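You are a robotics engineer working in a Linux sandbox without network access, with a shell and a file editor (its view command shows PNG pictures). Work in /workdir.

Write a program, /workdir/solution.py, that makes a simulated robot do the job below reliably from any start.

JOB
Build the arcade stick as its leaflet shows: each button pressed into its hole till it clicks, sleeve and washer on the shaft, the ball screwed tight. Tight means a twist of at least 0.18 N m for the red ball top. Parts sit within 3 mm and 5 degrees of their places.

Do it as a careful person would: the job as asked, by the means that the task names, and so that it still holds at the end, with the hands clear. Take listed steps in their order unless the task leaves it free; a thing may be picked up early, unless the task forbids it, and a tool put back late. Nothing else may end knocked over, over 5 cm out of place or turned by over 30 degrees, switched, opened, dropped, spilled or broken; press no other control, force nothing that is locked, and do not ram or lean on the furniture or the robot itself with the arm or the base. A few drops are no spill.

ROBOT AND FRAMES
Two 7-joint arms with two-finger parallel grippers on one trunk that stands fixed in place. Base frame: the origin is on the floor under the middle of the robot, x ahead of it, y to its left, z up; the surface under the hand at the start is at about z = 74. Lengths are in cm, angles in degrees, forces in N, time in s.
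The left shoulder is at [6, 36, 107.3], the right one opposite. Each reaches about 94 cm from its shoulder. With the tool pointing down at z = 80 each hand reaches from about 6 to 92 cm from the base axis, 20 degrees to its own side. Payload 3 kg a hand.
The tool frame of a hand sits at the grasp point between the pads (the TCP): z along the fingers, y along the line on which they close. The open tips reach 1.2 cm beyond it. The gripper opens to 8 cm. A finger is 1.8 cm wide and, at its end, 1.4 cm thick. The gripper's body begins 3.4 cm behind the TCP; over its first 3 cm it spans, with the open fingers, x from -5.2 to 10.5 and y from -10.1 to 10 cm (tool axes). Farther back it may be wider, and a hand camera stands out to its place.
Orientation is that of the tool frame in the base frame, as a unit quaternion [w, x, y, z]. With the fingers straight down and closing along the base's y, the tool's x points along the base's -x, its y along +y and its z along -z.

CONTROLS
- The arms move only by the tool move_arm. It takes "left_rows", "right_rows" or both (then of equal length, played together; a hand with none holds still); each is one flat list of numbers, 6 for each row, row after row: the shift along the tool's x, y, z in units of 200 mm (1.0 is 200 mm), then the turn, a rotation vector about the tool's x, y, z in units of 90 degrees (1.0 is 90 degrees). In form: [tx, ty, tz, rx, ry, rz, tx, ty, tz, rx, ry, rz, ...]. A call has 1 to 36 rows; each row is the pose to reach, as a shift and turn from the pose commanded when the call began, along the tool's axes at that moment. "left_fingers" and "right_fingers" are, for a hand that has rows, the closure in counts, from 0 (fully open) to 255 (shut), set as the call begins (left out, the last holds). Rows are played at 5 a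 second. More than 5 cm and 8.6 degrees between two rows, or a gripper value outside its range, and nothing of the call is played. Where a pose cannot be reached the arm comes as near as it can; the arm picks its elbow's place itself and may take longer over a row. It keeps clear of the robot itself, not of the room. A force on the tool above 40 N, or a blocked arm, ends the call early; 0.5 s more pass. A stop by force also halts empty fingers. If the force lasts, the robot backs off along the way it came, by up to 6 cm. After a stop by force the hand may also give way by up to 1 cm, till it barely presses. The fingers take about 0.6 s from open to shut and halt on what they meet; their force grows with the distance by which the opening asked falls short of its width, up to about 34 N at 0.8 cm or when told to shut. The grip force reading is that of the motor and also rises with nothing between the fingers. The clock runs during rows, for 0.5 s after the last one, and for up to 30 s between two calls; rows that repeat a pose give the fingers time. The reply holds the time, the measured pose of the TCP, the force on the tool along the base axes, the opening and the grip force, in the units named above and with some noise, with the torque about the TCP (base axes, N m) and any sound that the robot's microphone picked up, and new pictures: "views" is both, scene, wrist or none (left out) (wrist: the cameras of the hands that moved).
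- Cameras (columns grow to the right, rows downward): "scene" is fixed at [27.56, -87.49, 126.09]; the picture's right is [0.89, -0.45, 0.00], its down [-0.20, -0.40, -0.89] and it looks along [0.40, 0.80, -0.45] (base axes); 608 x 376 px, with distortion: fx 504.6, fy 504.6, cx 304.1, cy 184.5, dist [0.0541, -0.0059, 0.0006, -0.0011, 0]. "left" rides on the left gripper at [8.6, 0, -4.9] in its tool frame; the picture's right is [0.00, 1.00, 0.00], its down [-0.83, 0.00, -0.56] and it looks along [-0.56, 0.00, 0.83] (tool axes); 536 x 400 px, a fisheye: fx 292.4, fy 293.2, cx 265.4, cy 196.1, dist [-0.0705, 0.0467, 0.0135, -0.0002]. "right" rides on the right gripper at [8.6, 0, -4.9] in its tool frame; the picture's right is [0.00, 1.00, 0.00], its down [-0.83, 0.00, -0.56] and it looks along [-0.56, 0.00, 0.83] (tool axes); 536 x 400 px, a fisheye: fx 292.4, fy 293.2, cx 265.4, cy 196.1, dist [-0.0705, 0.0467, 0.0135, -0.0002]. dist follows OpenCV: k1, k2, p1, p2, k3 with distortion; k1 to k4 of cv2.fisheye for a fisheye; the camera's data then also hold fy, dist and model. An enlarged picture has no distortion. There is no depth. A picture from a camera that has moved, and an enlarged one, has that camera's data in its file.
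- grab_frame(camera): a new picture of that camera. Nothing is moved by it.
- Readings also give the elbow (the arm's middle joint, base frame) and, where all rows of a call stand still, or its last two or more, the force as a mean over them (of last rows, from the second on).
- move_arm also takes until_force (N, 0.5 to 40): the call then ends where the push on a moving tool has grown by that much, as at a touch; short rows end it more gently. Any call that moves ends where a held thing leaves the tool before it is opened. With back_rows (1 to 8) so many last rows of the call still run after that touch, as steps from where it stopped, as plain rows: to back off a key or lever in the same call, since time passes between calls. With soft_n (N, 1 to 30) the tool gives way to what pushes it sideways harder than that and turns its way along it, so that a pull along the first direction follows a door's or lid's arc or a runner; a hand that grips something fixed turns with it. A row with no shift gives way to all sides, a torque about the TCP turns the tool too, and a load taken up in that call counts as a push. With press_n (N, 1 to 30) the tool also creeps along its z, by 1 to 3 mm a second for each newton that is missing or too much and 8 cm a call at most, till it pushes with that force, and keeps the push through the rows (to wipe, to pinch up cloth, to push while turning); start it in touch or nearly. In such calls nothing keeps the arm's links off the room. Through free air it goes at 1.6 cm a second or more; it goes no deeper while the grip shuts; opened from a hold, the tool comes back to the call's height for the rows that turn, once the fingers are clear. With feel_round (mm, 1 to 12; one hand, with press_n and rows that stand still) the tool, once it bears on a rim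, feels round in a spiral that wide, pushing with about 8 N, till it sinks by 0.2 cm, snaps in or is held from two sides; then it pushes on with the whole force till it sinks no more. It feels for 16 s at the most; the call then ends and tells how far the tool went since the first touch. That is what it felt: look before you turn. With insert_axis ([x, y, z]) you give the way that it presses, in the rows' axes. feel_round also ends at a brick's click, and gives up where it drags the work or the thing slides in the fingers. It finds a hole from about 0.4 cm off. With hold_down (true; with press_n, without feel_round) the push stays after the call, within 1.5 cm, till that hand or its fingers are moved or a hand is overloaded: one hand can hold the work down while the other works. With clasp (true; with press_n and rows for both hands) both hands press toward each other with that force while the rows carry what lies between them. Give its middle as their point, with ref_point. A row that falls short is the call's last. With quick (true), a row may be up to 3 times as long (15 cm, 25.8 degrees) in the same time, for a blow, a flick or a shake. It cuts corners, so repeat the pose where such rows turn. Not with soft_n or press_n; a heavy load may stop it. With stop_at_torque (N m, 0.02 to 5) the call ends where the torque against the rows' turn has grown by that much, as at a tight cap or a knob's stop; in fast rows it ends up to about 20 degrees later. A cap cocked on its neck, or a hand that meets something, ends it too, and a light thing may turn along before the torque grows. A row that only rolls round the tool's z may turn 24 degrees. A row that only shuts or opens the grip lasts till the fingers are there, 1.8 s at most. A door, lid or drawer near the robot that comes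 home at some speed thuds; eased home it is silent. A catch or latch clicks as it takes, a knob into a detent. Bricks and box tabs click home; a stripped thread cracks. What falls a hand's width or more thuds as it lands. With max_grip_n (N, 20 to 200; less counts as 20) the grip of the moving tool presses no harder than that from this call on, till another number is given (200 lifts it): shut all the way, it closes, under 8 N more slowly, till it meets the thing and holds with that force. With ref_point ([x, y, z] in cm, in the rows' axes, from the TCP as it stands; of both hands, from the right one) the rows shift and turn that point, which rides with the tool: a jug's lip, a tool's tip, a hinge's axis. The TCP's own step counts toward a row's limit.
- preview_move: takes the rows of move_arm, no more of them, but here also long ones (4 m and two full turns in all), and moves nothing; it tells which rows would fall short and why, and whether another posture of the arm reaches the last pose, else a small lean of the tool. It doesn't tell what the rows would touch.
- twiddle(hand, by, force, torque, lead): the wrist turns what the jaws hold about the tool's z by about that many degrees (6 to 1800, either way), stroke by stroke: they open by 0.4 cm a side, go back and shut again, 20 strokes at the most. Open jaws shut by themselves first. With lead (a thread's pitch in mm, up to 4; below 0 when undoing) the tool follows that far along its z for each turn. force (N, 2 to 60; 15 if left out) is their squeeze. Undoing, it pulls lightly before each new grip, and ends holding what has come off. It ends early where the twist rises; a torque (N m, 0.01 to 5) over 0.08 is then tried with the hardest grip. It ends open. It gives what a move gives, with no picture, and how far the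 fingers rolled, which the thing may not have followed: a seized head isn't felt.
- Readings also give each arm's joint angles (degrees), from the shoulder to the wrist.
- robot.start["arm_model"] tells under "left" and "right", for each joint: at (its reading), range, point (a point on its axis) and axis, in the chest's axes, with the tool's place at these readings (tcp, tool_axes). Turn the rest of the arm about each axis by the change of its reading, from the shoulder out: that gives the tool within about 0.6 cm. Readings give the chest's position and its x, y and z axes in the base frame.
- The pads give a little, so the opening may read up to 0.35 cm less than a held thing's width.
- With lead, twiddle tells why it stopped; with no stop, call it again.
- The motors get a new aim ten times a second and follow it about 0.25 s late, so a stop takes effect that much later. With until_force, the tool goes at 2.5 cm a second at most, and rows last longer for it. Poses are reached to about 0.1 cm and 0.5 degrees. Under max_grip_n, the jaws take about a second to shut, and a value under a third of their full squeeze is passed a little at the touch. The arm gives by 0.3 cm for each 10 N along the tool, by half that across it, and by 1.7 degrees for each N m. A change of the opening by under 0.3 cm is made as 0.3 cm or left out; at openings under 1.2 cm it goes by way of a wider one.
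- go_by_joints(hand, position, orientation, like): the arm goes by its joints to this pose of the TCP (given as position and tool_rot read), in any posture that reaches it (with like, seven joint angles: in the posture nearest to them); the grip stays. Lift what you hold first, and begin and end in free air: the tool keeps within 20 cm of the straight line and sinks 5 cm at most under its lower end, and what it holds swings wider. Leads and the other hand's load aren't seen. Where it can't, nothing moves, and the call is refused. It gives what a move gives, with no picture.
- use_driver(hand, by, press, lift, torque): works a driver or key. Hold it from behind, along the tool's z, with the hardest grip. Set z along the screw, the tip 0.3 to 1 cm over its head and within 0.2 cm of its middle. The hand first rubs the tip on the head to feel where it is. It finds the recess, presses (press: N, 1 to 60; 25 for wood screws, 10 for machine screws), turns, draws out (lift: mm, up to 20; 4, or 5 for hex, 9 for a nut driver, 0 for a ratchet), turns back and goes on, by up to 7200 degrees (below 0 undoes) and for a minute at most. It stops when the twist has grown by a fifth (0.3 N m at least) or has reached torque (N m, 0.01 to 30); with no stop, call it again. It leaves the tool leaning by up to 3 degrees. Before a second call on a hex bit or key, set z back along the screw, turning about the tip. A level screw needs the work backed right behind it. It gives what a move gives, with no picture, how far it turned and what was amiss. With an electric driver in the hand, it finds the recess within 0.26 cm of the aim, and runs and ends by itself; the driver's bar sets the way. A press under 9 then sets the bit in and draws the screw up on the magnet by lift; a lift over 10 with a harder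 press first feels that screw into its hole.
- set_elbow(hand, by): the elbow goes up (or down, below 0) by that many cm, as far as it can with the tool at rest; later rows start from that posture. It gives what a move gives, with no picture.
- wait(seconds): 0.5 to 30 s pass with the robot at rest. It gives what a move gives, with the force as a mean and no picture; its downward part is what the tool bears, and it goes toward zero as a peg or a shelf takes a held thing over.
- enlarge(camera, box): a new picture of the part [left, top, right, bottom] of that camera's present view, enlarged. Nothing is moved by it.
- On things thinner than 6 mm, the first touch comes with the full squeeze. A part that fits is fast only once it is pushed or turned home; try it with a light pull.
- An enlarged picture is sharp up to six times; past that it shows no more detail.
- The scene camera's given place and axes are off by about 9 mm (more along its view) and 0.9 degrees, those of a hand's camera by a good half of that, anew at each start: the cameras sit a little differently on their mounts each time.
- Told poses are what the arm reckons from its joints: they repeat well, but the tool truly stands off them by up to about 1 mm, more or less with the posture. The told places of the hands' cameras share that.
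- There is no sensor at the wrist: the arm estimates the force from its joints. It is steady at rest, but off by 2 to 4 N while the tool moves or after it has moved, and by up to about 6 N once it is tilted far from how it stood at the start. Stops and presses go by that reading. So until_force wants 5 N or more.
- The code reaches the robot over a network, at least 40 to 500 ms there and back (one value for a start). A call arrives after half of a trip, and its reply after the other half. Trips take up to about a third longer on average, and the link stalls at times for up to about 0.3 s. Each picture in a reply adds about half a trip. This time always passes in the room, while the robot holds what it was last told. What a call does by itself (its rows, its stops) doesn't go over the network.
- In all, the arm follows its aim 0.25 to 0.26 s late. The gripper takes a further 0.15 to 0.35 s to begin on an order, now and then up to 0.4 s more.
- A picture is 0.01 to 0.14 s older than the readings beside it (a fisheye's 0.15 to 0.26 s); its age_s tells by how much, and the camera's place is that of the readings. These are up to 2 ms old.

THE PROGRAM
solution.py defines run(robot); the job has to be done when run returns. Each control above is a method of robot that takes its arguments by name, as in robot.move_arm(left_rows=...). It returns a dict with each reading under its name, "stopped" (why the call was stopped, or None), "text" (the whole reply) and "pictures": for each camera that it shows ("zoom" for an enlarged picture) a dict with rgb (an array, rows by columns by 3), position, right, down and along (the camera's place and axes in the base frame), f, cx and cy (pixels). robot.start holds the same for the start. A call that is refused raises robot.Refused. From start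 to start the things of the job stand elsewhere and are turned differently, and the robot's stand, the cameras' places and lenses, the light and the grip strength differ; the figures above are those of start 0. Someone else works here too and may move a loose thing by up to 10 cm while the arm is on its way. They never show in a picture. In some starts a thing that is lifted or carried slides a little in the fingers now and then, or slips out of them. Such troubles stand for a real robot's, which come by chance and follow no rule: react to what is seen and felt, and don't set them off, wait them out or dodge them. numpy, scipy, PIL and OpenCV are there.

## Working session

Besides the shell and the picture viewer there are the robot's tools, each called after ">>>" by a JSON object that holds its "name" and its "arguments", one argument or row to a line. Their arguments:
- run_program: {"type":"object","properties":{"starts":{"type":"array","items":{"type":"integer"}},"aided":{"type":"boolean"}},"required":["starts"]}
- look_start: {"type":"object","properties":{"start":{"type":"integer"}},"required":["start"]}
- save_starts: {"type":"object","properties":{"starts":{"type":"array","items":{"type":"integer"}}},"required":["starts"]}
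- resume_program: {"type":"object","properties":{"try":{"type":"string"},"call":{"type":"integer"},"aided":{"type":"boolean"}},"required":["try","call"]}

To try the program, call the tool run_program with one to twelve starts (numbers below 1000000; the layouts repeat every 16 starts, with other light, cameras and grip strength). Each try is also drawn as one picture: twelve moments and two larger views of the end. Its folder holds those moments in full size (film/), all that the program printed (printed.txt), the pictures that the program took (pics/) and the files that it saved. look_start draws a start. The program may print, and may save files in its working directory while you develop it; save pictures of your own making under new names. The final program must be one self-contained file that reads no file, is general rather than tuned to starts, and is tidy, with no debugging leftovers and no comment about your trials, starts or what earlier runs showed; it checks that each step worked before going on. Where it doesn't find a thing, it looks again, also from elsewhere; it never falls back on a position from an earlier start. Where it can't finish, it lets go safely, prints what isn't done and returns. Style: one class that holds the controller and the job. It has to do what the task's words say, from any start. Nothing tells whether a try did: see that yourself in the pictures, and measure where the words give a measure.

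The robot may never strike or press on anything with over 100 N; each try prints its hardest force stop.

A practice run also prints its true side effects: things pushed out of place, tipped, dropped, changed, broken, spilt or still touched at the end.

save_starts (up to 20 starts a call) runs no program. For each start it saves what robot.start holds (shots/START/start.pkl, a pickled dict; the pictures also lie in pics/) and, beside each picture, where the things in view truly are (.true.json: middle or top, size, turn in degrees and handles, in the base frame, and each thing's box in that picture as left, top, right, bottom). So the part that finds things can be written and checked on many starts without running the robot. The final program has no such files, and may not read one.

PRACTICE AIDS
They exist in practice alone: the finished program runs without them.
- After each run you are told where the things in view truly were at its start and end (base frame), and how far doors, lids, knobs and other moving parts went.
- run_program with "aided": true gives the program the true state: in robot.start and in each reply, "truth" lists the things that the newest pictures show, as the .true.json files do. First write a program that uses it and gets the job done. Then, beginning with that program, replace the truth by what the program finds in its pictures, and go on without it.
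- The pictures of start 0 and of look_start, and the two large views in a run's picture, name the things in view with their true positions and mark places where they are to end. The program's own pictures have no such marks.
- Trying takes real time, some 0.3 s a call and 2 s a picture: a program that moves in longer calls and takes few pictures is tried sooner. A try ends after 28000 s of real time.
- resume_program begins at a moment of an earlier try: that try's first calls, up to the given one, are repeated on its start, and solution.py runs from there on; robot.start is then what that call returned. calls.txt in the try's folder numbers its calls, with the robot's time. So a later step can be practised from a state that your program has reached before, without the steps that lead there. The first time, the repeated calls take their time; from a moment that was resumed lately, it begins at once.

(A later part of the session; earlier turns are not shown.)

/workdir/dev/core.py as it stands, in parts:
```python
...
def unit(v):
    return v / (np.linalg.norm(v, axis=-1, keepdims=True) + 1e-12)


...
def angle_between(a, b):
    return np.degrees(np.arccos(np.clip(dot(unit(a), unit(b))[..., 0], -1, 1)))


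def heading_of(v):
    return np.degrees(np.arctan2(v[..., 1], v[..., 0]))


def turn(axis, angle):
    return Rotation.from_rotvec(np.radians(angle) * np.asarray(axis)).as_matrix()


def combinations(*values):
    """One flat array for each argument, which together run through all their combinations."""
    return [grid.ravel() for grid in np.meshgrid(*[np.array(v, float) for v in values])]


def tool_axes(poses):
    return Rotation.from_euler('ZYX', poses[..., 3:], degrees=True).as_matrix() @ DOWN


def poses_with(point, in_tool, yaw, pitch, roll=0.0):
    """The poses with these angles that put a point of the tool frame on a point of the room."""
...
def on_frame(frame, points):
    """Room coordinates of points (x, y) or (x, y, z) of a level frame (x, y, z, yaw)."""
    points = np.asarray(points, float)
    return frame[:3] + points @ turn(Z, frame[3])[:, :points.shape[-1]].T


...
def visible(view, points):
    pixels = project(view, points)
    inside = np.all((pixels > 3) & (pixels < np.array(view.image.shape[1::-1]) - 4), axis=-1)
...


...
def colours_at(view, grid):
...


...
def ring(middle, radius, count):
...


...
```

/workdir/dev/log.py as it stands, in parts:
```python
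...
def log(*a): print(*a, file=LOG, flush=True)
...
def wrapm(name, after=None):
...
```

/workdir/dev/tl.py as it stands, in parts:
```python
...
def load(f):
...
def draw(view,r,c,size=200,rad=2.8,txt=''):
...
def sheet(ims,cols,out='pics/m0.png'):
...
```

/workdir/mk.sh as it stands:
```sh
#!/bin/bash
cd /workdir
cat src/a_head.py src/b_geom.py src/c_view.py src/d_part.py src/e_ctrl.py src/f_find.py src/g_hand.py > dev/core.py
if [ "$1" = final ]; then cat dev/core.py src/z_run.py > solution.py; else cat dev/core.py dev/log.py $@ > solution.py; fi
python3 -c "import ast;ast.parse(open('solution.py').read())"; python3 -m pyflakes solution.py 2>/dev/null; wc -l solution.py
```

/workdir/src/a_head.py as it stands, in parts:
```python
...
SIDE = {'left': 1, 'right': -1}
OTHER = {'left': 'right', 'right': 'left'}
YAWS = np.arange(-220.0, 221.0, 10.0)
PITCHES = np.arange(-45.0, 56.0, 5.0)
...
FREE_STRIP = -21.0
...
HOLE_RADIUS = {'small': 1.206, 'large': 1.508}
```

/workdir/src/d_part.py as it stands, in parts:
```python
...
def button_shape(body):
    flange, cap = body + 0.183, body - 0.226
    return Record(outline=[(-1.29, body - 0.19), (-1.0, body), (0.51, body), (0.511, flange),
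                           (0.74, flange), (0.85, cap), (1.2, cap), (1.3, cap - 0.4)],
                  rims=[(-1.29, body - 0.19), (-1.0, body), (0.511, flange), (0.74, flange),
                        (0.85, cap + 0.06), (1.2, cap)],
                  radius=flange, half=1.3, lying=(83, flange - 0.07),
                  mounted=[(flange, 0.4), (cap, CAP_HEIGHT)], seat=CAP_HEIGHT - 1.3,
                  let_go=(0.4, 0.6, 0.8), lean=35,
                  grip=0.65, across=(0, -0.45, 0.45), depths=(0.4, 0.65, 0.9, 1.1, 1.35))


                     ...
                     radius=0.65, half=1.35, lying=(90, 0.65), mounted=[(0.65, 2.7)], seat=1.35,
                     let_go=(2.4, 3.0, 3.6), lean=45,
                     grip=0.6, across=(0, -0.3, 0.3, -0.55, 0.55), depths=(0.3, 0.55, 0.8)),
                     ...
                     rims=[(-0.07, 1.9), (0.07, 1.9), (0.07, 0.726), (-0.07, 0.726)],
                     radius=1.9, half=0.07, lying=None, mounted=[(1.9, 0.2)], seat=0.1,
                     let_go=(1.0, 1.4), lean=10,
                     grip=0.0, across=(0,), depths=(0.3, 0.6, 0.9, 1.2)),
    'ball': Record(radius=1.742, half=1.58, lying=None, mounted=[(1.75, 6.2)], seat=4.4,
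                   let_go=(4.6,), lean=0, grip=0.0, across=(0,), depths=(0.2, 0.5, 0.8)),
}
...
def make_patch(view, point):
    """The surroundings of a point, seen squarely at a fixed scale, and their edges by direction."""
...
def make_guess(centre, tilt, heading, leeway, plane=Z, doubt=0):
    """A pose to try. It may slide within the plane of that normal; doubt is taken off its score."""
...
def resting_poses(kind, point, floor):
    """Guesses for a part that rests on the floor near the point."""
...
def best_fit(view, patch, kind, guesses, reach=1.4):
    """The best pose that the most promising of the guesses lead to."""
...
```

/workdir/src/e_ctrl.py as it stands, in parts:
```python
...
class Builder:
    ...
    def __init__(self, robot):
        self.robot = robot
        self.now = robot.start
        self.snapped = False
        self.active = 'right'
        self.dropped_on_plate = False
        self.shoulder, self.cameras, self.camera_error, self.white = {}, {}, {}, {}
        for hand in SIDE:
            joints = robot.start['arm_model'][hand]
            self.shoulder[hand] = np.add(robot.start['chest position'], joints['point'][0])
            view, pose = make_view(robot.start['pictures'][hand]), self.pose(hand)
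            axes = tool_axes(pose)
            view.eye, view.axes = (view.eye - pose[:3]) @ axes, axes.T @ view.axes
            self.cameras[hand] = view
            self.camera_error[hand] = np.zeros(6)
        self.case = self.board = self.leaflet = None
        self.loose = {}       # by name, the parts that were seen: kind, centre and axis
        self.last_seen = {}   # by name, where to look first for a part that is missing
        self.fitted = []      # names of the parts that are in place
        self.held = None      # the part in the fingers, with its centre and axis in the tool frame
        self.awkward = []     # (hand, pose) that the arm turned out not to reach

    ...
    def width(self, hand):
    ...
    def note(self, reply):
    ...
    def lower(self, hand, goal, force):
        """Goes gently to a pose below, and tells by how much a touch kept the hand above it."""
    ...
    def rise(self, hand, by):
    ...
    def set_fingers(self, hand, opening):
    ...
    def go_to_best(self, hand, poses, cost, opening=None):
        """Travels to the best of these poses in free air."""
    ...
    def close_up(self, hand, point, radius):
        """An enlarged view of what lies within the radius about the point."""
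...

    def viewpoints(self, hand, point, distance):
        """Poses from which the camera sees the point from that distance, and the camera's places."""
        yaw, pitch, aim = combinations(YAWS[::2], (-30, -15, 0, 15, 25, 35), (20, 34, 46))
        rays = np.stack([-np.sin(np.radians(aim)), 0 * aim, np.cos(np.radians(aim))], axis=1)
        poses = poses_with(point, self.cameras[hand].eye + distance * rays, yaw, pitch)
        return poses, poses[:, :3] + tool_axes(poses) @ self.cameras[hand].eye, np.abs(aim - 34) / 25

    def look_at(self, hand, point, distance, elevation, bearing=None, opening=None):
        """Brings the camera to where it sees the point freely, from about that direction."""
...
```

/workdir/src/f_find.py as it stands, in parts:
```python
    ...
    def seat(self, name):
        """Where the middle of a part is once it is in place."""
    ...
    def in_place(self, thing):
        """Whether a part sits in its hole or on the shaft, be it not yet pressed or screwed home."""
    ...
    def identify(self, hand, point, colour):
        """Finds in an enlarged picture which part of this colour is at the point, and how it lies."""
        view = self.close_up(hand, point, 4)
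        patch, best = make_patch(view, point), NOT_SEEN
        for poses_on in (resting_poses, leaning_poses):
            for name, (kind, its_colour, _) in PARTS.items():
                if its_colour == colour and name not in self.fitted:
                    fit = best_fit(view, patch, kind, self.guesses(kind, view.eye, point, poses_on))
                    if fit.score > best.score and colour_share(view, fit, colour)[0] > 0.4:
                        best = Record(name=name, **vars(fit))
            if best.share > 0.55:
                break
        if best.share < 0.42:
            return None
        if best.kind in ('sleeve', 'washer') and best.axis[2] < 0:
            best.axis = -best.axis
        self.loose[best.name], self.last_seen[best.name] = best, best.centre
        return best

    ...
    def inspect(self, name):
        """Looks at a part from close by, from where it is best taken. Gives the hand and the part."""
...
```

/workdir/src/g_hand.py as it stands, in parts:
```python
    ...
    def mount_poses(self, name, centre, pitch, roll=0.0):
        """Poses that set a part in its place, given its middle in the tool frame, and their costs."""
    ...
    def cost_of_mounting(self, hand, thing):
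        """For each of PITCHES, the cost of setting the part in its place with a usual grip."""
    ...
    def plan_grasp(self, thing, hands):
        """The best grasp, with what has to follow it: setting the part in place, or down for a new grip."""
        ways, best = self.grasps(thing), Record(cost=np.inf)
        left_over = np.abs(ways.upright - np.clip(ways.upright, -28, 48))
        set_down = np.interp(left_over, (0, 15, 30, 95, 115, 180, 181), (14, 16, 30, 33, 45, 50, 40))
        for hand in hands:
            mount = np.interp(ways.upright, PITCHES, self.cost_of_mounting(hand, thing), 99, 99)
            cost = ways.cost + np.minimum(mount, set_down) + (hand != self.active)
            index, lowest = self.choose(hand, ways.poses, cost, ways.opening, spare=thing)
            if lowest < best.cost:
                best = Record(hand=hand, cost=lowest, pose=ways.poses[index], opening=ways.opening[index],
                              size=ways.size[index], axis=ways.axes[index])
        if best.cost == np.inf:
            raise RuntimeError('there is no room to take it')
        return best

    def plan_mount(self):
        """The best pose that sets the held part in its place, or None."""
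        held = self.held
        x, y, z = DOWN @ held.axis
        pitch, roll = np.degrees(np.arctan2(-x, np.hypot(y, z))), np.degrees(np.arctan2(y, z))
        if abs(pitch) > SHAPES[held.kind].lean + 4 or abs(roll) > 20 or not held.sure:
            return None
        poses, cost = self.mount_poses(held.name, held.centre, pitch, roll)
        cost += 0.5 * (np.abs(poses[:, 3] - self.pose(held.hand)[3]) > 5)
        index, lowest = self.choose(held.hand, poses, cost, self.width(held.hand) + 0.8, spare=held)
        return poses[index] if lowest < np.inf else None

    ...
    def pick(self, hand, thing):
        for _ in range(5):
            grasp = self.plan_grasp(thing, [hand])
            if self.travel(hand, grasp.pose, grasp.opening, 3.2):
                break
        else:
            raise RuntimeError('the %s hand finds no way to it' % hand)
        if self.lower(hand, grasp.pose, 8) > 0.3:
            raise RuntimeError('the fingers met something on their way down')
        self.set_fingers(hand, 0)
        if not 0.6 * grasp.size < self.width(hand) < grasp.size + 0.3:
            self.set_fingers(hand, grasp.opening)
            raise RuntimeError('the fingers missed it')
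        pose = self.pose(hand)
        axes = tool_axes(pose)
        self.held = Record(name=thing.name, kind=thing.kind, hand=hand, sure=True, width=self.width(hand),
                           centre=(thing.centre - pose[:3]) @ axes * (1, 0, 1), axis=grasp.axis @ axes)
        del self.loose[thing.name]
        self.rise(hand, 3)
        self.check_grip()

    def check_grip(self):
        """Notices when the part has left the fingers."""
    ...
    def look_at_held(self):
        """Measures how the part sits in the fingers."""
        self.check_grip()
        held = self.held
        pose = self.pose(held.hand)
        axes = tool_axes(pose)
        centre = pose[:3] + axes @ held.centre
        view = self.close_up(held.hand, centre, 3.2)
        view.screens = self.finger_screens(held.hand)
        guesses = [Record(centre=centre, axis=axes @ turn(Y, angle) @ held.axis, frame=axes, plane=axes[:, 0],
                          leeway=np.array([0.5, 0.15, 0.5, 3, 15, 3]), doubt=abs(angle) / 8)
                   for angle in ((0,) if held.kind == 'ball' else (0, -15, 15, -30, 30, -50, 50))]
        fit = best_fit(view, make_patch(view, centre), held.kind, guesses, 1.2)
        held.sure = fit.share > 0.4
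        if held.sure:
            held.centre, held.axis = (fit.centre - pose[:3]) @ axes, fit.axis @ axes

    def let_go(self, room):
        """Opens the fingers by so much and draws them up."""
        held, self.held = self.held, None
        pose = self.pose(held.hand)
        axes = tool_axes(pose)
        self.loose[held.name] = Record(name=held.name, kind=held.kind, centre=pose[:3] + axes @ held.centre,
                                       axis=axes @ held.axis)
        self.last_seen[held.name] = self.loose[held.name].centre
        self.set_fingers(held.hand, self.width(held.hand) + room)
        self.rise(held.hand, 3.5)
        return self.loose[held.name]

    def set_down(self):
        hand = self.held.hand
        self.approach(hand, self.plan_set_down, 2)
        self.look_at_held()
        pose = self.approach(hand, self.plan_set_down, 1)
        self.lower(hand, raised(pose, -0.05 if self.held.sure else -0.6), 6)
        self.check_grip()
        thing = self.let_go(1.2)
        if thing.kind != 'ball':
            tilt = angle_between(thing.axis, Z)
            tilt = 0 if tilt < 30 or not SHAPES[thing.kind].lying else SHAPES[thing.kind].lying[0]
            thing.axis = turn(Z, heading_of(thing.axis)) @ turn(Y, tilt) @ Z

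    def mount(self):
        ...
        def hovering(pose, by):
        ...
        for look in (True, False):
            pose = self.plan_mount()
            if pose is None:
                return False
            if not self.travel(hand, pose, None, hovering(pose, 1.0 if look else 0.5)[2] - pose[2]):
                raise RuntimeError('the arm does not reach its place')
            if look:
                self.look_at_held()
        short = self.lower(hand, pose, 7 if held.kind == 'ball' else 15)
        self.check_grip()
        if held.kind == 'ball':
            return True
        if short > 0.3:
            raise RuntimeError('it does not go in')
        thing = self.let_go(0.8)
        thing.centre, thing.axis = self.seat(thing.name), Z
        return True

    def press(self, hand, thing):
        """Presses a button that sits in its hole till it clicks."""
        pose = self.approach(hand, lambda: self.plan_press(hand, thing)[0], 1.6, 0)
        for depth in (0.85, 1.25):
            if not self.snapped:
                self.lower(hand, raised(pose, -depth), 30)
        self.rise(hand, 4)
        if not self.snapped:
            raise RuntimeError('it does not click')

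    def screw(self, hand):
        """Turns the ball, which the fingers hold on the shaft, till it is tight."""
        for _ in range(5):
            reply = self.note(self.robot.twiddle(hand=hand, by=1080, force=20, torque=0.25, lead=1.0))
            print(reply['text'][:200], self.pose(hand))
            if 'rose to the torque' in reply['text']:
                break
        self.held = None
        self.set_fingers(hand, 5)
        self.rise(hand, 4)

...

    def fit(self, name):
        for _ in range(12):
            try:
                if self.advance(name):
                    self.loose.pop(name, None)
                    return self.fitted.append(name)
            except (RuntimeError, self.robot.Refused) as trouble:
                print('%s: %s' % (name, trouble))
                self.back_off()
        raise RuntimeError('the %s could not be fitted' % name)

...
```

```bash
cd /workdir && cat > dev/t_ball.py <<'E'
exec(open('dev/tl.py').read())
ims=[]
for f in sorted(glob.glob('runs/01[12]_*/p*ball*_z.pkl')):
    d,b,v=load(f); T=d['T']['ball']; c=np.array(T['centre'])
    if T['tilt']==0 and len(ims)>2 and '44' not in f: continue
    r=best_fit(v,make_patch(v,c),'ball',[make_guess(c,0,0,(1,1,.2,1,1,1))])
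    ims.append(draw(v,None,r.centre,260,2.1,'%s t%d'%(f[9:17],T['tilt'])))
sheet(ims,6)
E
python3 dev/t_ball.py
```

```text
(no output)
```

View /workdir/pics/m0.png

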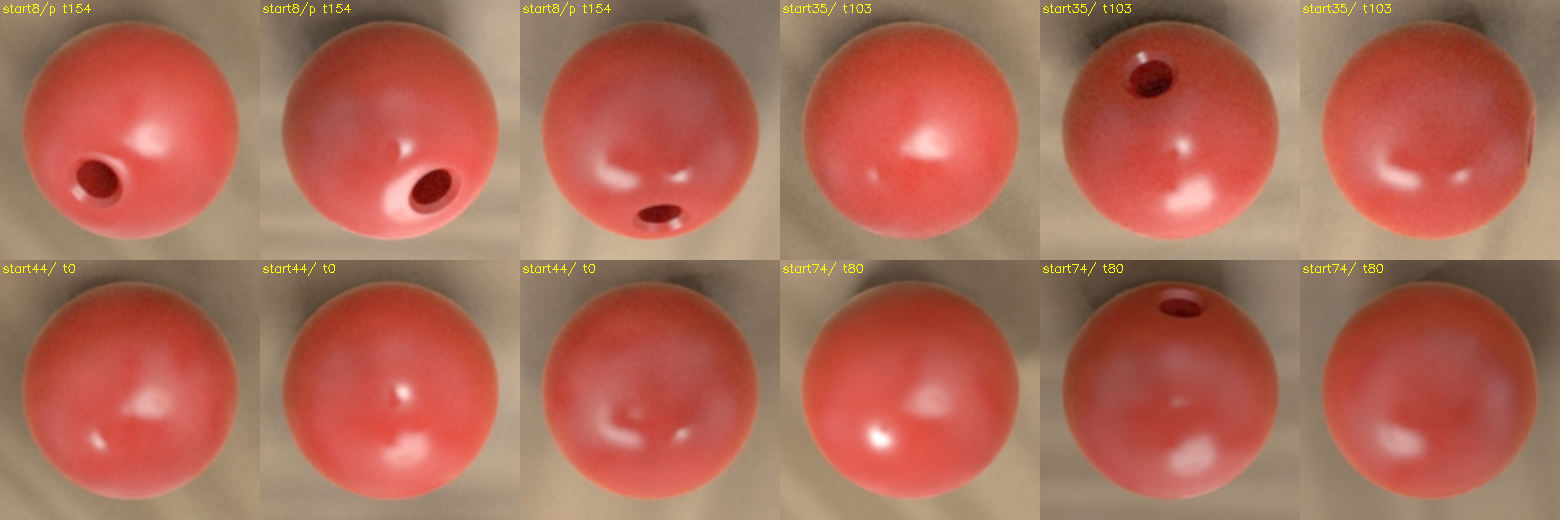

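```bash
cd /workdir && cat >> src/d_part.py <<'E'
def find_bore(view, centre):
    """The ball's axis, which points away from its bore, or None if the view doesn't show the bore."""
    sight = unit(view.eye - centre)
    side = unit(np.cross(sight, (0.1, 0.2, 1)))
    across = np.stack(combinations(*[np.arange(-75, 76, 1.5)] * 2), axis=1)
    across = across[np.linalg.norm(across, axis=1) < 74]
    turns = Rotation.from_rotvec(across @ np.array([side, np.cross(sight, side)]), degrees=True)
    ways, first = turns.apply(sight), turns.apply(side)
    spokes = np.einsum('kj,jni->nki', ring((0, 0), 1, 12), np.array([first, np.cross(ways, first)]))
    inner, outer = (centre + height * ways[:, None] + radius * spokes
                    for height, radius in [(BORE_HEIGHT, 0.24), (BORE_HEIGHT + 0.07, 0.4)])
    contrast = np.log((colours_at(view, outer).sum(axis=2) + 20) / (colours_at(view, inner).sum(axis=2) + 20))
    scores = np.sort(contrast, axis=1)[:, :6].mean(axis=1) * visible(view, centre + 1.7 * ways)
    if DEBUG: print('%.2f' % scores.max(), end=' ')
    if scores.max() < 0.2:
        return None
    return -unit(np.maximum(scores - 0.7 * scores.max(), 0) @ ways)


E
sed -i 's/^FREE_STRIP = .*/&\nBORE_HEIGHT = 1.5\nDEBUG = 0/' src/a_head.py; ./mk.sh; cat > dev/t_ball.py <<'E'
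exec(open('dev/tl.py').read())
for f in sorted(glob.glob('runs/01[12]_*/p*ball*_z.pkl')):
    d,b,v=load(f); T=d['T']['ball']; c=np.array(T['centre'])
    r=best_fit(v,make_patch(v,c),'ball',resting_poses('ball',c,74 if c[2]<76 else 75.2)+[make_guess(c,0,0,(1,1,.05,1,1,1))])
    print(f[9:17],T['tilt'],end=': ')
    for BORE_HEIGHT in (1.45,1.52,1.6):
        DEBUG=BORE_HEIGHT==1.52
        a=find_bore(v,r.centre)
        if a is not None: print('[%.0f %.0f off %.0f]'%(angle_between(a,Z),heading_of(a),angle_between(-a,v.eye-c)),end=' ')
    print()
E
python3 dev/t_ball.py
```

```text
1508 solution.py
start8/p 154: [155 -69 off 35] 0.85 [154 -73 off 34] [154 -77 off 32] 
start8/p 154: [154 -72 off 45] 1.09 [155 -67 off 43] [155 -61 off 41] 
start8/p 154: [144 -72 off 66] 0.65 [154 -70 off 57] [158 -68 off 52] 
start18/ 0: 0.05 
start18/ 0: 0.03 
start18/ 0: 0.04 
start35/ 103: 0.04 
start35/ 103: [102 11 off 33] 0.70 [104 11 off 31] [106 10 off 30] 
start35/ 103: 0.04 
start44/ 0: 0.04 
start44/ 0: 0.02 
start44/ 0: 0.04 
start57/ 0: 0.05 
start57/ 0: 0.04 
start57/ 0: 0.05 
start61/ 0: 0.05 
start61/ 0: 0.04 
start61/ 0: 0.07 
start74/ 80: 0.03 
start74/ 80: [76 -6 off 60] 0.39 [80 -6 off 56] [84 -5 off 52] 
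start74/ 80: 0.05 
```

```bash
cd /workdir && python3 - <<'E'
p='src/a_head.py'; s=open(p).read(); s=s.replace("BORE_HEIGHT = 1.5\nDEBUG = 0","BORE_HEIGHT = 1.52\nTHREAD_PITCH = 1.0  # mm\nTIGHTENING = 0.25  # N m"); open(p,'w').write(s)
p='src/d_part.py'; s=open(p).read(); s=s.replace("    if DEBUG: print('%.2f' % scores.max(), end=' ')\n","").replace("scores.max() < 0.2:","scores.max() < 0.18:")
s=s.replace("let_go=(2.4, 3.0, 3.6), lean=45","let_go=(3.0, 3.3, 3.7), lean=45").replace("seat=0.1,","seat=0.07,").replace("let_go=(4.6,), lean=0","let_go=(4.5,), lean=0").replace("seat=4.4,","seat=4.3,")
open(p,'w').write(s)
p='src/f_find.py'; s=open(p).read()
s=s.replace("""        self.loose[best.name], self.last_seen""","""        if best.kind == 'ball':
            best.bore = find_bore(view, best.centre)
            best.axis = Z if best.bore is None else best.bore
        self.loose[best.name], self.last_seen""")
s+='''    def look_for_bore(self, hand, ball):
        """Looks at the ball from all sides till the bore shows. If it never does, it is underneath."""
        bearing = self.pose(hand)[3] + 180
        for step in (0, 90, 180, 270):
            if ball.bore is not None or self.ball_righted:
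                break
            self.look_at(hand, ball.centre, 15, 38, bearing - SIDE[hand] * step)
            ball = self.identify(hand, ball.centre, 'red')
            if not ball or ball.name != 'ball':
                raise RuntimeError('it is no longer where it was')
        return ball

    def show_bore(self):
        """Holds the ball sideways for the other hand's camera to measure where its bore points."""
        held, hand = self.held, self.held.hand
        point = on_frame(self.board, (FREE_STRIP + 3, 4 * SIDE[hand], 10))
        self.go_to_best(hand, poses_with(point, held.centre, [90.0, -90.0], SIDE[hand] * np.array([60, -60])),
                        np.zeros(2))
        poses, eyes, cost = self.viewpoints(OTHER[hand], point, 20, (-55, -45, -35))
        self.go_to_best(OTHER[hand], poses, cost + angle_between(eyes - point, -SIDE[hand] * Y) / 4, 8)
        view = self.close_up(OTHER[hand], point, 4)
        guess = make_guess(point, 0, 0, (0.3, 0.3, 0.3, 1, 1, 1), point - view.eye)
        fit = best_fit(view, make_patch(view, point), 'ball', [guess])
        axis = find_bore(view, fit.centre) if fit.share > 0.4 else None
        self.ball_righted = False
        held.sure = axis is not None
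        if held.sure:
            held.axis = axis @ tool_axes(self.pose(hand))

'''
open(p,'w').write(s)
p='src/e_ctrl.py'; s=open(p).read()
s=s.replace("def viewpoints(self, hand, point, distance):","def viewpoints(self, hand, point, distance, pitches=(-30, -15, 0, 15, 25, 35)):").replace("combinations(YAWS[::2], (-30, -15, 0, 15, 25, 35), (20, 34, 46))","combinations(YAWS[::2], pitches, (20, 34, 46))")
s=s.replace("        self.dropped_on_plate = False\n","        self.dropped_on_plate = self.ball_righted = self.tight = False\n",1)
open(p,'w').write(s)
p='src/g_hand.py'; s=open(p).read()
s=s.replace("""            mount = np.interp(ways.upright, PITCHES, self.cost_of_mounting(hand, thing), 99, 99)
""","""            mount = np.pad(self.cost_of_mounting(hand, thing), 1, constant_values=99)
            mount = mount[np.searchsorted(np.append(PITCHES - 2.5, PITCHES[-1] + 2.5), ways.upright)]
""")
s=s.replace("""        guesses = [Record(centre=centre, axis=axes @ turn(Y, angle) @ held.axis, frame=axes, plane=axes[:, 0],
                          leeway=np.array([0.5, 0.15, 0.5, 3, 15, 3]), doubt=abs(angle) / 8)
                   for angle in ((0,) if held.kind == 'ball' else (0, -15, 15, -30, 30, -50, 50))]
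        fit = best_fit(view, make_patch(view, centre), held.kind, guesses, 1.2)
        held.sure = fit.share > 0.4
        if held.sure:
""","""        patch = make_patch(view, centre)
        steady = Record(centre=centre, axis=axes @ held.axis, frame=axes, plane=axes[:, 0], doubt=0,
                        leeway=np.array([0.2, 0.15, 0.5, 0.3, 0.3, 0.3]))
        turned = [Record(centre=centre, axis=axes @ turn(Y, angle) @ held.axis, frame=axes, plane=axes[:, 0],
                         leeway=np.array([0.5, 0.15, 0.5, 3, 15, 3]), doubt=4 + abs(angle) / 10)
                  for angle in (0, -15, 15, -30, 30, -50, 50) if held.kind != 'ball']
        fit = max((best_fit(view, patch, held.kind, guesses, 1.2) for guesses in ([steady], turned)),
                  key=lambda fit: fit.score)
        held.sure &= fit.share > 0.4
        if held.sure:
""")
s=s.replace("""        poses, cost = self.mount_poses(held.name, held.centre, pitch, roll)
""","""        if held.kind == 'ball':
            if np.hypot(pitch, roll) > 5:
                return None
            pitch = roll = 0
        poses, cost = self.mount_poses(held.name, held.centre, pitch, roll)
""")
a=s.index("        short = self.lower(hand, pose, 7 if"); b=s.index("    def press(")
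s=s[:a]+'''        self.lower(hand, pose, 15 if held.kind in HOLE_RADIUS else 7)
        self.check_grip()
        if hovering(self.pose(hand), 0)[2] - self.pose(hand)[2] < shape.taken:
            raise RuntimeError('it does not go in')
        return True

'''+s[b:]
a=s.index("    def screw("); b=s.index("    def fit(")
s=s[:a]+'''    def twiddle(self, hand, by, torque):
        """Turns the ball on its thread. Tells whether the twist rose to the torque."""
        reply = self.note(self.robot.twiddle(hand=hand, by=by, force=20, torque=torque,
                                             lead=np.sign(by) * THREAD_PITCH))
        return 'rose to the torque' in reply['text']

    def screw(self, hand):
        """Turns the ball, which sits on the shaft between the fingers, till it is tight."""
        self.tight = any(self.twiddle(hand, 1080, TIGHTENING) for _ in range(4))
        self.set_fingers(hand, 5)
        self.rise(hand, 4)

    # ------------------------------------------------------------ the job

    def advance(self, name):
        """Takes the next step with this part. Tells whether the part is then in place for good."""
        if not self.held:
            hand, thing = self.inspect(name)
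            if self.in_place(thing):
                return self.secure(hand, thing)
            self.pick(hand, self.look_for_bore(hand, thing) if name == 'ball' else thing)
        self.snapped = self.tight = False
        if name == 'ball' and SHOW: self.show_bore()
        if not self.mount():
            self.set_down()
            return False
        hand = self.held.hand
        thing = self.release()
        thing.centre, thing.axis = self.seat(name), Z
        if name == 'ball':
            self.screw(hand)
        else:
            self.draw_off(hand, 0.8)
        return False

    def secure(self, hand, thing):
        """Sends a part home that sits in its place. Tells whether it is home."""
        if thing.kind in HOLE_RADIUS:
            self.press(hand, thing)
        elif thing.kind == 'ball' and not self.tight:
            raise RuntimeError('todo')
        return True

'''+s[b:]
a=s.index("    def let_go("); b=s.index("    def set_down(")
s=s[:a]+'''    def release(self):
        """Counts the held part as a loose one again, and returns it."""
        held, self.held = self.held, None
        pose = self.pose(held.hand)
        axes = tool_axes(pose)
        thing = Record(name=held.name, kind=held.kind, centre=pose[:3] + axes @ held.centre,
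                       axis=axes @ held.axis)
        self.loose[held.name], self.last_seen[held.name] = thing, thing.centre
        return thing

    def draw_off(self, hand, room):
        self.set_fingers(hand, self.width(hand) + room)
        self.rise(hand, 3.5)

'''+s[b:]
s=s.replace("""        thing = self.let_go(1.2)
        if thing.kind != 'ball':
            tilt = angle_between(thing.axis, Z)
""","""        sure, thing = self.held.sure, self.release()
        self.draw_off(hand, 1.2)
        tilt = angle_between(thing.axis, Z)
        if thing.kind == 'ball':
            self.ball_righted = sure and tilt < 12
        else:
""")
s=s.replace("        del self.loose[thing.name]\n        self.rise","        del self.loose[thing.name]\n        self.ball_righted = False\n        self.rise")
open(p,'w').write(s)
p='src/d_part.py'; s=open(p).read()
s=s.replace("let_go=(0.4, 0.6, 0.8), lean=35","let_go=(0.4, 0.6, 0.8), taken=0.33, lean=35").replace("let_go=(3.0, 3.3, 3.7), lean=45","let_go=(3.0, 3.3, 3.7), taken=0.6, lean=45").replace("let_go=(1.0, 1.4), lean=10","let_go=(1.0, 1.4), taken=0.6, lean=10").replace("let_go=(4.5,), lean=0","let_go=(4.5,), taken=0.1, lean=0")
open(p,'w').write(s)
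E
cat >> dev/log.py <<'E'
SHOW = 0
for n, a in [('show_bore', a_held), ('screw', lambda b, o, h: b.tight)]: wrapm(n, a)
E
echo "SHOW = 1" > dev/x.py; ./mk.sh dev/x.py
```

```text
1567 solution.py
```

>>> {"name": "run_program", "arguments": {
  "starts": [22,19,2,24],
  "aided": true
}}

```text
start 22: the program ran to its end; ended at 698 s after 392 calls; force stops 0; side effects: none; picture: runs/014_start22/film.png
truly, at the start (base frame, cm): shaft sleeve middle [77.7, 31.9, 76.6], turned -123.0 degrees; red dust washer middle [66.5, 34.0, 76.5], turned -90.0 degrees; red arcade button middle [69.0, -28.7, 75.3], turned -76.0 degrees; yellow arcade button middle [59.2, -31.5, 75.3], turned 58.0 degrees; green arcade button middle [56.8, -21.3, 76.5], turned -173.0 degrees; blue arcade button middle [80.1, -15.4, 75.3], turned -30.0 degrees; orange arcade button middle [51.5, -24.6, 75.3], turned -70.0 degrees; purple arcade button middle [59.3, -12.6, 76.5], turned 83.0 degrees; white arcade button middle [51.0, 29.6, 75.3], turned 103.0 degrees; black arcade button middle [81.0, 37.9, 75.3], turned 149.0 degrees; red ball top middle [59.0, 34.0, 76.9], turned -170.0 degrees; arcade stick case middle [67.0, 6.0, 79.5], turned -90.0 degrees; arcade stick board middle [67.0, 6.0, 75.4], turned -90.0 degrees
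truly, at the end (base frame, cm): shaft sleeve middle [65.8, 14.2, 81.6], turned -127.0 degrees; red dust washer middle [65.7, 14.2, 80.3], turned -91.0 degrees; red arcade button middle [67.4, 4.9, 79.7], turned -76.0 degrees; yellow arcade button middle [68.8, 0.7, 79.7], turned 120.0 degrees; green arcade button middle [68.4, -3.7, 79.7], turned 87.0 degrees; blue arcade button middle [62.6, 5.5, 79.7], turned -30.0 degrees; orange arcade button middle [64.0, 1.3, 79.7], turned -108.0 degrees; purple arcade button middle [63.6, -3.1, 79.7], turned 134.0 degrees; white arcade button middle [73.8, 2.1, 79.7], turned 104.0 degrees; black arcade button middle [73.8, -2.4, 79.7], turned 88.0 degrees; red ball top middle [65.8, 14.3, 84.6], turned 155.0 degrees
The arcade stick is built.
t 698 cpu 49

start 19: the program ran to its end; ended at 259 s after 149 calls; force stops 0; side effects: none; picture: runs/014_start19/film.png
truly, at the start (base frame, cm): shaft sleeve middle [66.1, 40.4, 74.6], turned -180.0 degrees; red dust washer middle [71.5, 34.0, 76.5], turned -90.0 degrees; red arcade button middle [57.6, -19.9, 75.3], turned -46.0 degrees; yellow arcade button middle [85.3, 6.5, 75.3], turned 102.0 degrees; green arcade button middle [85.4, -9.8, 75.3], turned -23.0 degrees; blue arcade button middle [65.1, -30.2, 75.6], turned -3.0 degrees; orange arcade button middle [70.3, -16.8, 76.5], turned -5.0 degrees; purple arcade button middle [58.9, -26.2, 75.3], turned 158.0 degrees; white arcade button middle [81.6, 43.7, 75.3], turned -140.0 degrees; black arcade button middle [68.3, 43.4, 75.3], turned -143.0 degrees; red ball top middle [53.3, 27.5, 75.7], turned -91.0 degrees; arcade stick case middle [72.0, 6.0, 79.5], turned -90.0 degrees;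 arcade stick board middle [72.0, 6.0, 75.4], turned -90.0 degrees
truly, at the end (base frame, cm): shaft sleeve middle [66.1, 40.4, 74.6], turned -180.0 degrees; red dust washer middle [71.5, 34.0, 76.5], turned -90.0 degrees; red arcade button middle [72.4, 4.8, 79.7], turned -46.0 degrees; yellow arcade button middle [85.3, 6.5, 75.3], turned 102.0 degrees; green arcade button middle [85.4, -9.8, 75.3], turned -23.0 degrees; blue arcade button middle [65.1, -30.2, 75.6], turned -3.0 degrees; orange arcade button middle [70.3, -16.8, 76.5], turned -5.0 degrees; purple arcade button middle [58.9, -26.2, 75.3], turned 158.0 degrees; white arcade button middle [78.8, 2.0, 79.7], turned 146.0 degrees; black arcade button middle [78.8, -2.5, 79.7], turned -74.0 degrees; red ball top middle [53.3, 27.5, 75.7], turned -91.0 degrees
yellow button: there is no room to take it
yellow button: there is no room to take it
yellow button: there is no room to take it
yellow button: there is no room to take it
yellow button: there is no room to take it
yellow button: there is no room to take it
yellow button: there is no room to take it
yellow button: there is no room to take it
yellow button: there is no room to take it
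yellow button: there is no room to take it
yellow button: there is no room to take it
yellow button: there is no room to take it
Stopped: the yellow button could not be fitted.
Not done: yellow button, green button, blue button, orange button, purple button, sleeve, washer, ball.
t 258 cpu 40

start 2: the program ran to its end; ended at 822 s after 455 calls; force stops 0; side effects: none; picture: runs/014_start2/film.png
truly, at the start (base frame, cm): shaft sleeve middle [56.8, 9.6, 76.6], turned 95.0 degrees; red dust washer middle [66.5, 19.0, 76.5], turned -90.0 degrees; red arcade button middle [83.7, -34.3, 75.3], turned -89.0 degrees; yellow arcade button middle [68.2, -31.9, 76.5], turned -39.0 degrees; green arcade button middle [73.3, -45.1, 75.3], turned -38.0 degrees; blue arcade button middle [81.1, -40.9, 75.3], turned -164.0 degrees; orange arcade button middle [63.8, -46.4, 75.3], turned -9.0 degrees; purple arcade button middle [48.9, -39.4, 75.3], turned 127.0 degrees; white arcade button middle [50.1, 23.6, 75.3], turned -8.0 degrees; black arcade button middle [70.2, 13.3, 76.5], turned -117.0 degrees; red ball top middle [76.6, 26.8, 75.7], turned 121.0 degrees; arcade stick case middle [67.0, -9.0, 79.5], turned -90.0 degrees; arcade stick board middle [67.0, -9.0, 75.4], turned -90.0 degrees
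truly, at the end (base frame, cm): shaft sleeve middle [65.8, -0.7, 81.6], turned 96.0 degrees; red dust washer middle [65.8, -0.7, 80.3], turned -90.0 degrees; red arcade button middle [67.4, -10.1, 79.7], turned -87.0 degrees; yellow arcade button middle [68.8, -14.3, 79.7], turned -39.0 degrees; green arcade button middle [68.4, -18.7, 79.7], turned -43.0 degrees; blue arcade button middle [62.6, -9.5, 79.7], turned -164.0 degrees; orange arcade button middle [64.0, -13.7, 79.7], turned 72.0 degrees; purple arcade button middle [63.6, -18.1, 79.7], turned 51.0 degrees; white arcade button middle [73.8, -12.9, 79.7], turned 69.0 degrees; black arcade button middle [73.8, -17.4, 79.7], turned -117.0 degrees; red ball top middle [65.8, -0.7, 84.6], turned 104.0 degrees
white button: the move was stopped: stopped in row 5 (left hand): the held thing left the tool; the commanded pose is now the measured one
it slipped out of the fingers
red button: the fingers missed it
The arcade stick is built.
t 822 cpu 57

start 24: the program ran to its end; ended at 1589 s after 794 calls; force stops 0; side effects: none; picture: runs/014_start24/film.png
truly, at the start (base frame, cm): shaft sleeve middle [82.4, 33.6, 76.6], turned -96.0 degrees; red dust washer middle [76.5, 34.0, 76.5], turned -90.0 degrees; red arcade button middle [91.8, -20.0, 75.6], turned 91.0 degrees; yellow arcade button middle [91.1, -29.0, 75.6], turned 43.0 degrees; green arcade button middle [60.3, -21.7, 75.3], turned -113.0 degrees; blue arcade button middle [74.8, -15.8, 76.5], turned -17.0 degrees; orange arcade button middle [65.8, -29.7, 75.6], turned 172.0 degrees; purple arcade button middle [69.3, -18.6, 76.5], turned -180.0 degrees; white arcade button middle [62.1, 35.1, 75.3], turned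 -16.0 degrees; black arcade button middle [64.0, 17.6, 75.3], turned -67.0 degrees; red ball top middle [55.5, 22.8, 75.7], turned 43.0 degrees; arcade stick case middle [77.0, 6.0, 79.5], turned -90.0 degrees; arcade stick board middle [77.0, 6.0, 75.4], turned -90.0 degrees
truly, at the end (base frame, cm): shaft sleeve middle [75.7, 14.3, 81.6], turned -96.0 degrees; red dust washer middle [75.6, 14.3, 80.3], turned -92.0 degrees; red arcade button middle [77.4, 4.9, 79.7], turned 90.0 degrees; yellow arcade button middle [78.8, 0.7, 79.7], turned -14.0 degrees; green arcade button middle [78.4, -3.7, 79.7], turned -72.0 degrees; blue arcade button middle [72.6, 5.5, 79.7], turned -67.0 degrees; orange arcade button middle [74.0, 1.3, 79.7], turned 165.0 degrees; purple arcade button middle [73.6, -3.1, 79.7], turned -179.0 degrees; white arcade button middle [83.8, 2.2, 79.7], turned -57.0 degrees; black arcade button middle [83.8, -2.3, 79.7], turned -16.0 degrees; red ball top middle [75.7, 14.3, 84.6], turned 112.0 degrees
ball: the move was stopped: stopped in row 10 (left hand): the held thing left the tool; the commanded pose is now the measured one
it slipped out of the fingers
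Stopped: the ball could not be fitted.
Not done: ball.
t 1589 cpu 73
```

```bash
cd /workdir && sed -i 's/^            if k == .twiddle.: log.*/            if k == "twiddle": log("   #%d twiddle" % s.calls, [l for l in rep["text"].split(chr(10)) if ": [" not in l and not l.endswith("0")][:3], np.array(rep[kw["hand"] + "_position"]), np.array(rep[kw["hand"] + "_torque"]))/' dev/log.py; echo "--- 2"; grep -v -E "scan" runs/014_start2/log.txt | sed -n '15,36p' | cut -c1-200; grep -B4 -A6 "missed" runs/014_start2/log.txt | grep -v scan | cut -c1-170; echo "--- 24"; sed -n '/======= washer/,$p' runs/014_start24/log.txt | grep -v scan | head -48 | cut -c1-230
```

```text
--- 2
114 #81 p30 identify ball [76.48 26.73 75.62] share 0.83 score 28 tilt 0 hd 0 ERR [-0.12 -0.07 -0.08] tilt 0/0
119 #85 p32 identify white button [50.11 23.54 75.35] share 0.78 score 60 tilt 180 hd -132 ERR [ 0.01 -0.06  0.05] tilt 180/180
126 #88 p32 lower left goal [  50.3    23.87   76.48 -120.    -35.      0.  ] short -0.02 F [-2.5  1.   0. ]
129 #90 p32 pick left [  50.3    23.82   79.41 -119.98  -35.03   -0.35] white button sure True c [ 0.35 -0.    1.11] a [0.57 0.   0.82] w 2.23 ERR [0.02 0.02 0.1 ] tilt 180/180
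129 #90 p32 mount False
134 #93 p33 look_at_held white button sure True c [ 0.33 -0.04  1.12] a [0.57 0.   0.82] w 2.23 ERR [-0.04 -0.1  -0.05] tilt 95/95
   #95 stopped: stopped in row 5 (left hand): the held thing left the tool; the commanded pose is now the measured one [] [45.97 -1.97 82.97] [ 4.2  0.8 -1.4] 0.0
136 #95 set_down raised RuntimeError('the move was stopped: stopped in row 5 (left hand): the held thing left the tool; the commanded pose is now the measured one')
146 #102 p35 identify white button [46.08 -6.64 75.31] share 0.82 score 75 tilt 83 hd -93 ERR [0.18 0.06 0.01] tilt 83/83
151 #106 p37 identify white button [45.97 -6.64 75.39] share 0.82 score 69 tilt 83 hd -93 ERR [0.07 0.06 0.09] tilt 83/83
157 #109 p37 lower right goal [ 45.92  -7.49  76.23 -92.86  50.     0.  ] short 0.03 F [2.1 3.  1.5]
160 #111 p37 pick right [ 45.95  -7.45  79.26 -92.47  50.24   0.45] white button sure True c [-0.15 -0.    1.18] a [-0.54 -0.   -0.84] w 2.59 ERR [ 0.09 -0.04  0.29] tilt 83/79
165 #114 p38 track_case [67.01 -9.03 80.35  0.52] ERR [ 0.01 -0.03]
168 #117 p39 look_at_held white button sure True c [-0.29  0.05  1.24] a [-0.48 -0.   -0.88] w 2.59 ERR [0.02 0.09 0.1 ] tilt 4/3
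172 #120 p39 lower right goal [ 73.   -12.87  82.1  -10.   -28.59  -0.1 ] short -0.03 F [ 2.3 -0.9 -0.5]
172 #120 p39 mount True
178 #126 p41 identify white button [ 73.91 -12.93  79.94] share 0.88 score 66 tilt 0 hd 156 ERR [0.11 0.07 0.14] tilt 0/0
   #129 stopped: None ['heard: snap'] [ 73.89 -12.93  82.29] [-3.2 -2.  12.6] 0.0
184 #129 p41 lower right goal [ 73.84 -12.97  81.5    0.     0.     0.  ] short 0.79 F [-3.2 -2.  12.6]
186 #130 p41 press 
186 #130 p41 fit ======= white button cpu 20
190 #134 p43 identify black button [70.3  13.38 76.57] share 0.78 score 68 tilt 0 hd 119 ERR [0.1  0.08 0.07] tilt 0/0
225 #158 p47 fit ======= black button cpu 23
229 #162 p49 identify red button [ 83.81 -34.24  75.36] share 0.86 score 94 tilt 0 hd -159 ERR [0.11 0.06 0.06] tilt 0/0
235 #165 p49 lower right goal [ 83.78 -34.26  76.4   30.    -5.     0.  ] short 0.05 F [-0.4 -0.8 -0.6]
239 #167 pick raised RuntimeError('the fingers missed it')
244 #172 p51 identify red button [ 90.49 -33.82  75.41] share 0.84 score 96 tilt 0 hd 177 ERR [0.09 0.08 0.11] tilt 0/0
253 #176 p53 identify red button [ 90.4  -33.91  75.34] share 0.83 score 79 tilt 0 hd -131 ERR [ 0.   -0.01  0.04] tilt 0/0
265 #179 p53 lower right goal [ 89.84 -34.58  76.8   50.   -25.     0.  ] short 0.03 F [2.8 1.4 0.7]
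268 #181 p53 pick right [ 89.87 -34.59  79.76  50.21 -24.97  -0.09] red button sure True c [-0.17  0.    1.73] a [-0.42 -0.   -0.91] w 3.13 ERR [ 0.04 -0.11 -0.04] tilt 0
--- 24
683 #392 p95 fit ======= washer cpu 51
688 #396 p97 identify ball [55.52 22.74 75.66] share 0.96 score 35 tilt 153 hd -75 ERR [ 0.12 -0.06 -0.04] tilt 153/154
696 #399 p97 lower left goal [ 55.48  22.89  76.36 -74.76  35.     0.  ] short 0.02 F [-1.8 -0.4  1.5]
700 #401 p97 pick left [ 55.44  22.93  79.31 -74.87  35.23  -0.14] ball sure True c [-0.57  0.    0.48] a [-0.88 -0.    0.48] w 3.31 ERR [-0.01 -0.05 -0.01] tilt 154/155
714 #406 p98 show_bore ball sure False c [-0.57  0.    0.48] a [-0.88 -0.    0.48] w 3.27 ERR [-0.05 -0.03  0.03] tilt 59/60
719 #408 p98 mount False
723 #411 p99 look_at_held ball sure False c [-0.57  0.    0.48] a [-0.88 -0.    0.48] w 3.27 ERR [-0.   -0.02  0.01] tilt 84/85
   #414 stopped: stopped in row 5 (left hand): the force on the tool changed by as much as was asked; the commanded pose now lies on the row's line, as far along as the tool got [] [56.   -1.24 75.83] [1.7 0.  0.1] 3.27
728 #414 p99 lower left goal [ 56.06  -1.26  75.21 -90.   -35.     0.  ] short 0.62 F [1.7 0.  0.1]
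732 #416 p99 set_down 
742 #422 p101 identify ball [56.52 -3.95 75.67] share 0.95 score 35 tilt 154 hd -100 ERR [-0.08  0.15 -0.03] tilt 154/154
750 #425 p101 lower right goal [ 56.54  -3.8   76.37  80.15 -35.     0.  ] short 0.01 F [ 0.8 -1.3  3.7]
754 #427 p101 pick right [ 56.57  -3.8   79.35  80.34 -34.95  -0.11] ball sure True c [0.55 0.   0.5 ] a [0.87 0.   0.48] w 3.27 ERR [0.04 0.14 0.03] tilt 154/154
762 #432 p102 show_bore ball sure False c [0.55 0.   0.5 ] a [0.87 0.   0.48] w 3.27 ERR [-0.04  0.07  0.02] tilt 179/179
767 #434 p102 mount False
772 #437 p103 look_at_held ball sure False c [0.55 0.   0.5 ] a [0.87 0.   0.48] w 3.27 ERR [-0.08  0.03 -0.03] tilt 69/69
   #440 stopped: stopped in row 5 (right hand): the force on the tool changed by as much as was asked; the commanded pose now lies on the row's line, as far along as the tool got [] [56.05 -1.25 75.61] [0.2 1.1 0.1] 3.27
778 #440 p103 lower right goal [56.06 -1.27 75.05 90.   50.    0.  ] short 0.56 F [0.2 1.1 0.1]
781 #442 p103 set_down 
785 #446 p105 identify ball [55.79 -1.47 75.65] share 0.94 score 34 tilt 0 hd 0 ERR [-0.11  0.13 -0.05] tilt 0/55
789 #449 p106 identify ball [55.78 -1.44 75.69] share 0.93 score 33 tilt 0 hd 0 ERR [-0.12  0.16 -0.01] tilt 0/55
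795 #452 p107 identify ball [55.76 -1.57 75.67] share 0.94 score 34 tilt 0 hd 0 ERR [-0.14  0.03 -0.03] tilt 0/55
799 #455 p108 identify ball [55.79 -1.66 75.63] share 0.84 score 29 tilt 0 hd 0 ERR [-0.11 -0.06 -0.07] tilt 0/55
808 #458 p109 identify ball [55.91 -1.47 75.7 ] share 0.92 score 33 tilt 0 hd 0 ERR [ 0.01  0.13 -0.  ] tilt 0/55
814 #461 p109 lower right goal [55.91 -1.47 75.9   0.    0.    0.  ] short 0.04 F [ 0.4 -0.5  3. ]
818 #463 p109 pick right [55.86 -1.49 78.9  -0.   -0.11  0.  ] ball sure True c [-0.04  0.    0.17] a [-0. -0. -1.] w 3.34 ERR [ 0.    0.11 -0.07] tilt 0/55
830 #468 p110 show_bore ball sure False c [-0.04  0.    0.17] a [-0. -0. -1.] w 3.34 ERR [-0.12  0.12  0.06] tilt 60/78
834 #470 p110 mount False
838 #473 p111 look_at_held ball sure False c [-0.04  0.    0.17] a [-0. -0. -1.] w 3.31 ERR [-0.08  0.25  0.08] tilt 0/57
   #476 stopped: stopped in row 4 (right hand): the force on the tool changed by as much as was asked; the commanded pose now lies on the row's line, as far along as the tool got [] [56.06 -2.03 75.93] [1.2 0.1 0.6] 3.31
844 #476 p111 lower right goal [56.06 -2.04 75.15 90.    0.    0.  ] short 0.78 F [1.2 0.1 0.6]
848 #478 p111 set_down 
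858 #484 p113 identify ball [56.14 -2.33 75.64] share 0.95 score 35 tilt 0 hd 0 ERR [ 0.04 -0.03 -0.06] tilt 0/55
862 #487 p114 identify ball [56.1  -2.29 75.62] share 0.94 score 34 tilt 0 hd 0 ERR [ 0.    0.01 -0.08] tilt 0/55
868 #490 p115 identify ball [56.05 -2.35 75.63] share 0.94 score 34 tilt 0 hd 0 ERR [-0.05 -0.05 -0.07] tilt 0/55
878 #494 p116 identify ball [56.08 -2.25 75.64] share 0.91 score 33 tilt 0 hd 0 ERR [-0.02  0.05 -0.06] tilt 0/55
882 #497 p117 identify ball [56.15 -2.25 75.64] share 0.91 score 32 tilt 0 hd 0 ERR [ 0.05  0.05 -0.06] tilt 0/55
889 #500 p117 lower left goal [56.15 -2.25 76.14  0.    0.    0.  ] short 0.02 F [ 0.2 -1.2  1.2]
893 #502 p117 pick left [56.1  -2.21 79.18 -0.11  0.11 -0.  ] ball sure True c [-0.02 -0.    0.51] a [ 0. -0. -1.] w 3.31 ERR [ 0.02  0.09 -0.03] tilt 0/55
904 #507 p118 show_bore ball sure False c [-0.02 -0.    0.51] a [ 0. -0. -1.] w 3.31 ERR [-0.02 -0.    0.04] tilt 60/6
909 #509 p118 mount False
913 #512 p119 look_at_held ball sure False c [-0.02 -0.    0.51] a [ 0. -0. -1.] w 3.31 ERR [ 0.03 -0.08 -0.03] tilt 0/56
   #515 stopped: stopped in row 5 (left hand): the force on the tool changed by as much as was asked; the commanded pose now lies on the row's line, as far along as the tool got [] [56.11 -2.02 76.19] [0.1 0.7 1.3] 3.31
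919 #515 p119 lower left goal [ 56.06  -1.98  75.49 -90.     0.     0.  ] short 0.70 F [0.1 0.7 1.3]
923 #517 p119 set_down 
926 #521 p121 identify ball [56.24 -1.99 75.64] share 0.95 score 34 tilt 0 hd 0 ERR [ 0.14  0.01 -0.06] tilt 0/55
930 #524 p122 identify ball [56.23 -1.95 75.65] share 0.89 score 31 tilt 0 hd 0 ERR [ 0.13  0.05 -0.05] tilt 0/55
935 #527 p123 identify ball [56.18 -2.01 75.62] share 0.91 score 32 tilt 0 hd 0 ERR [ 0.08 -0.01 -0.08] tilt 0/55
```

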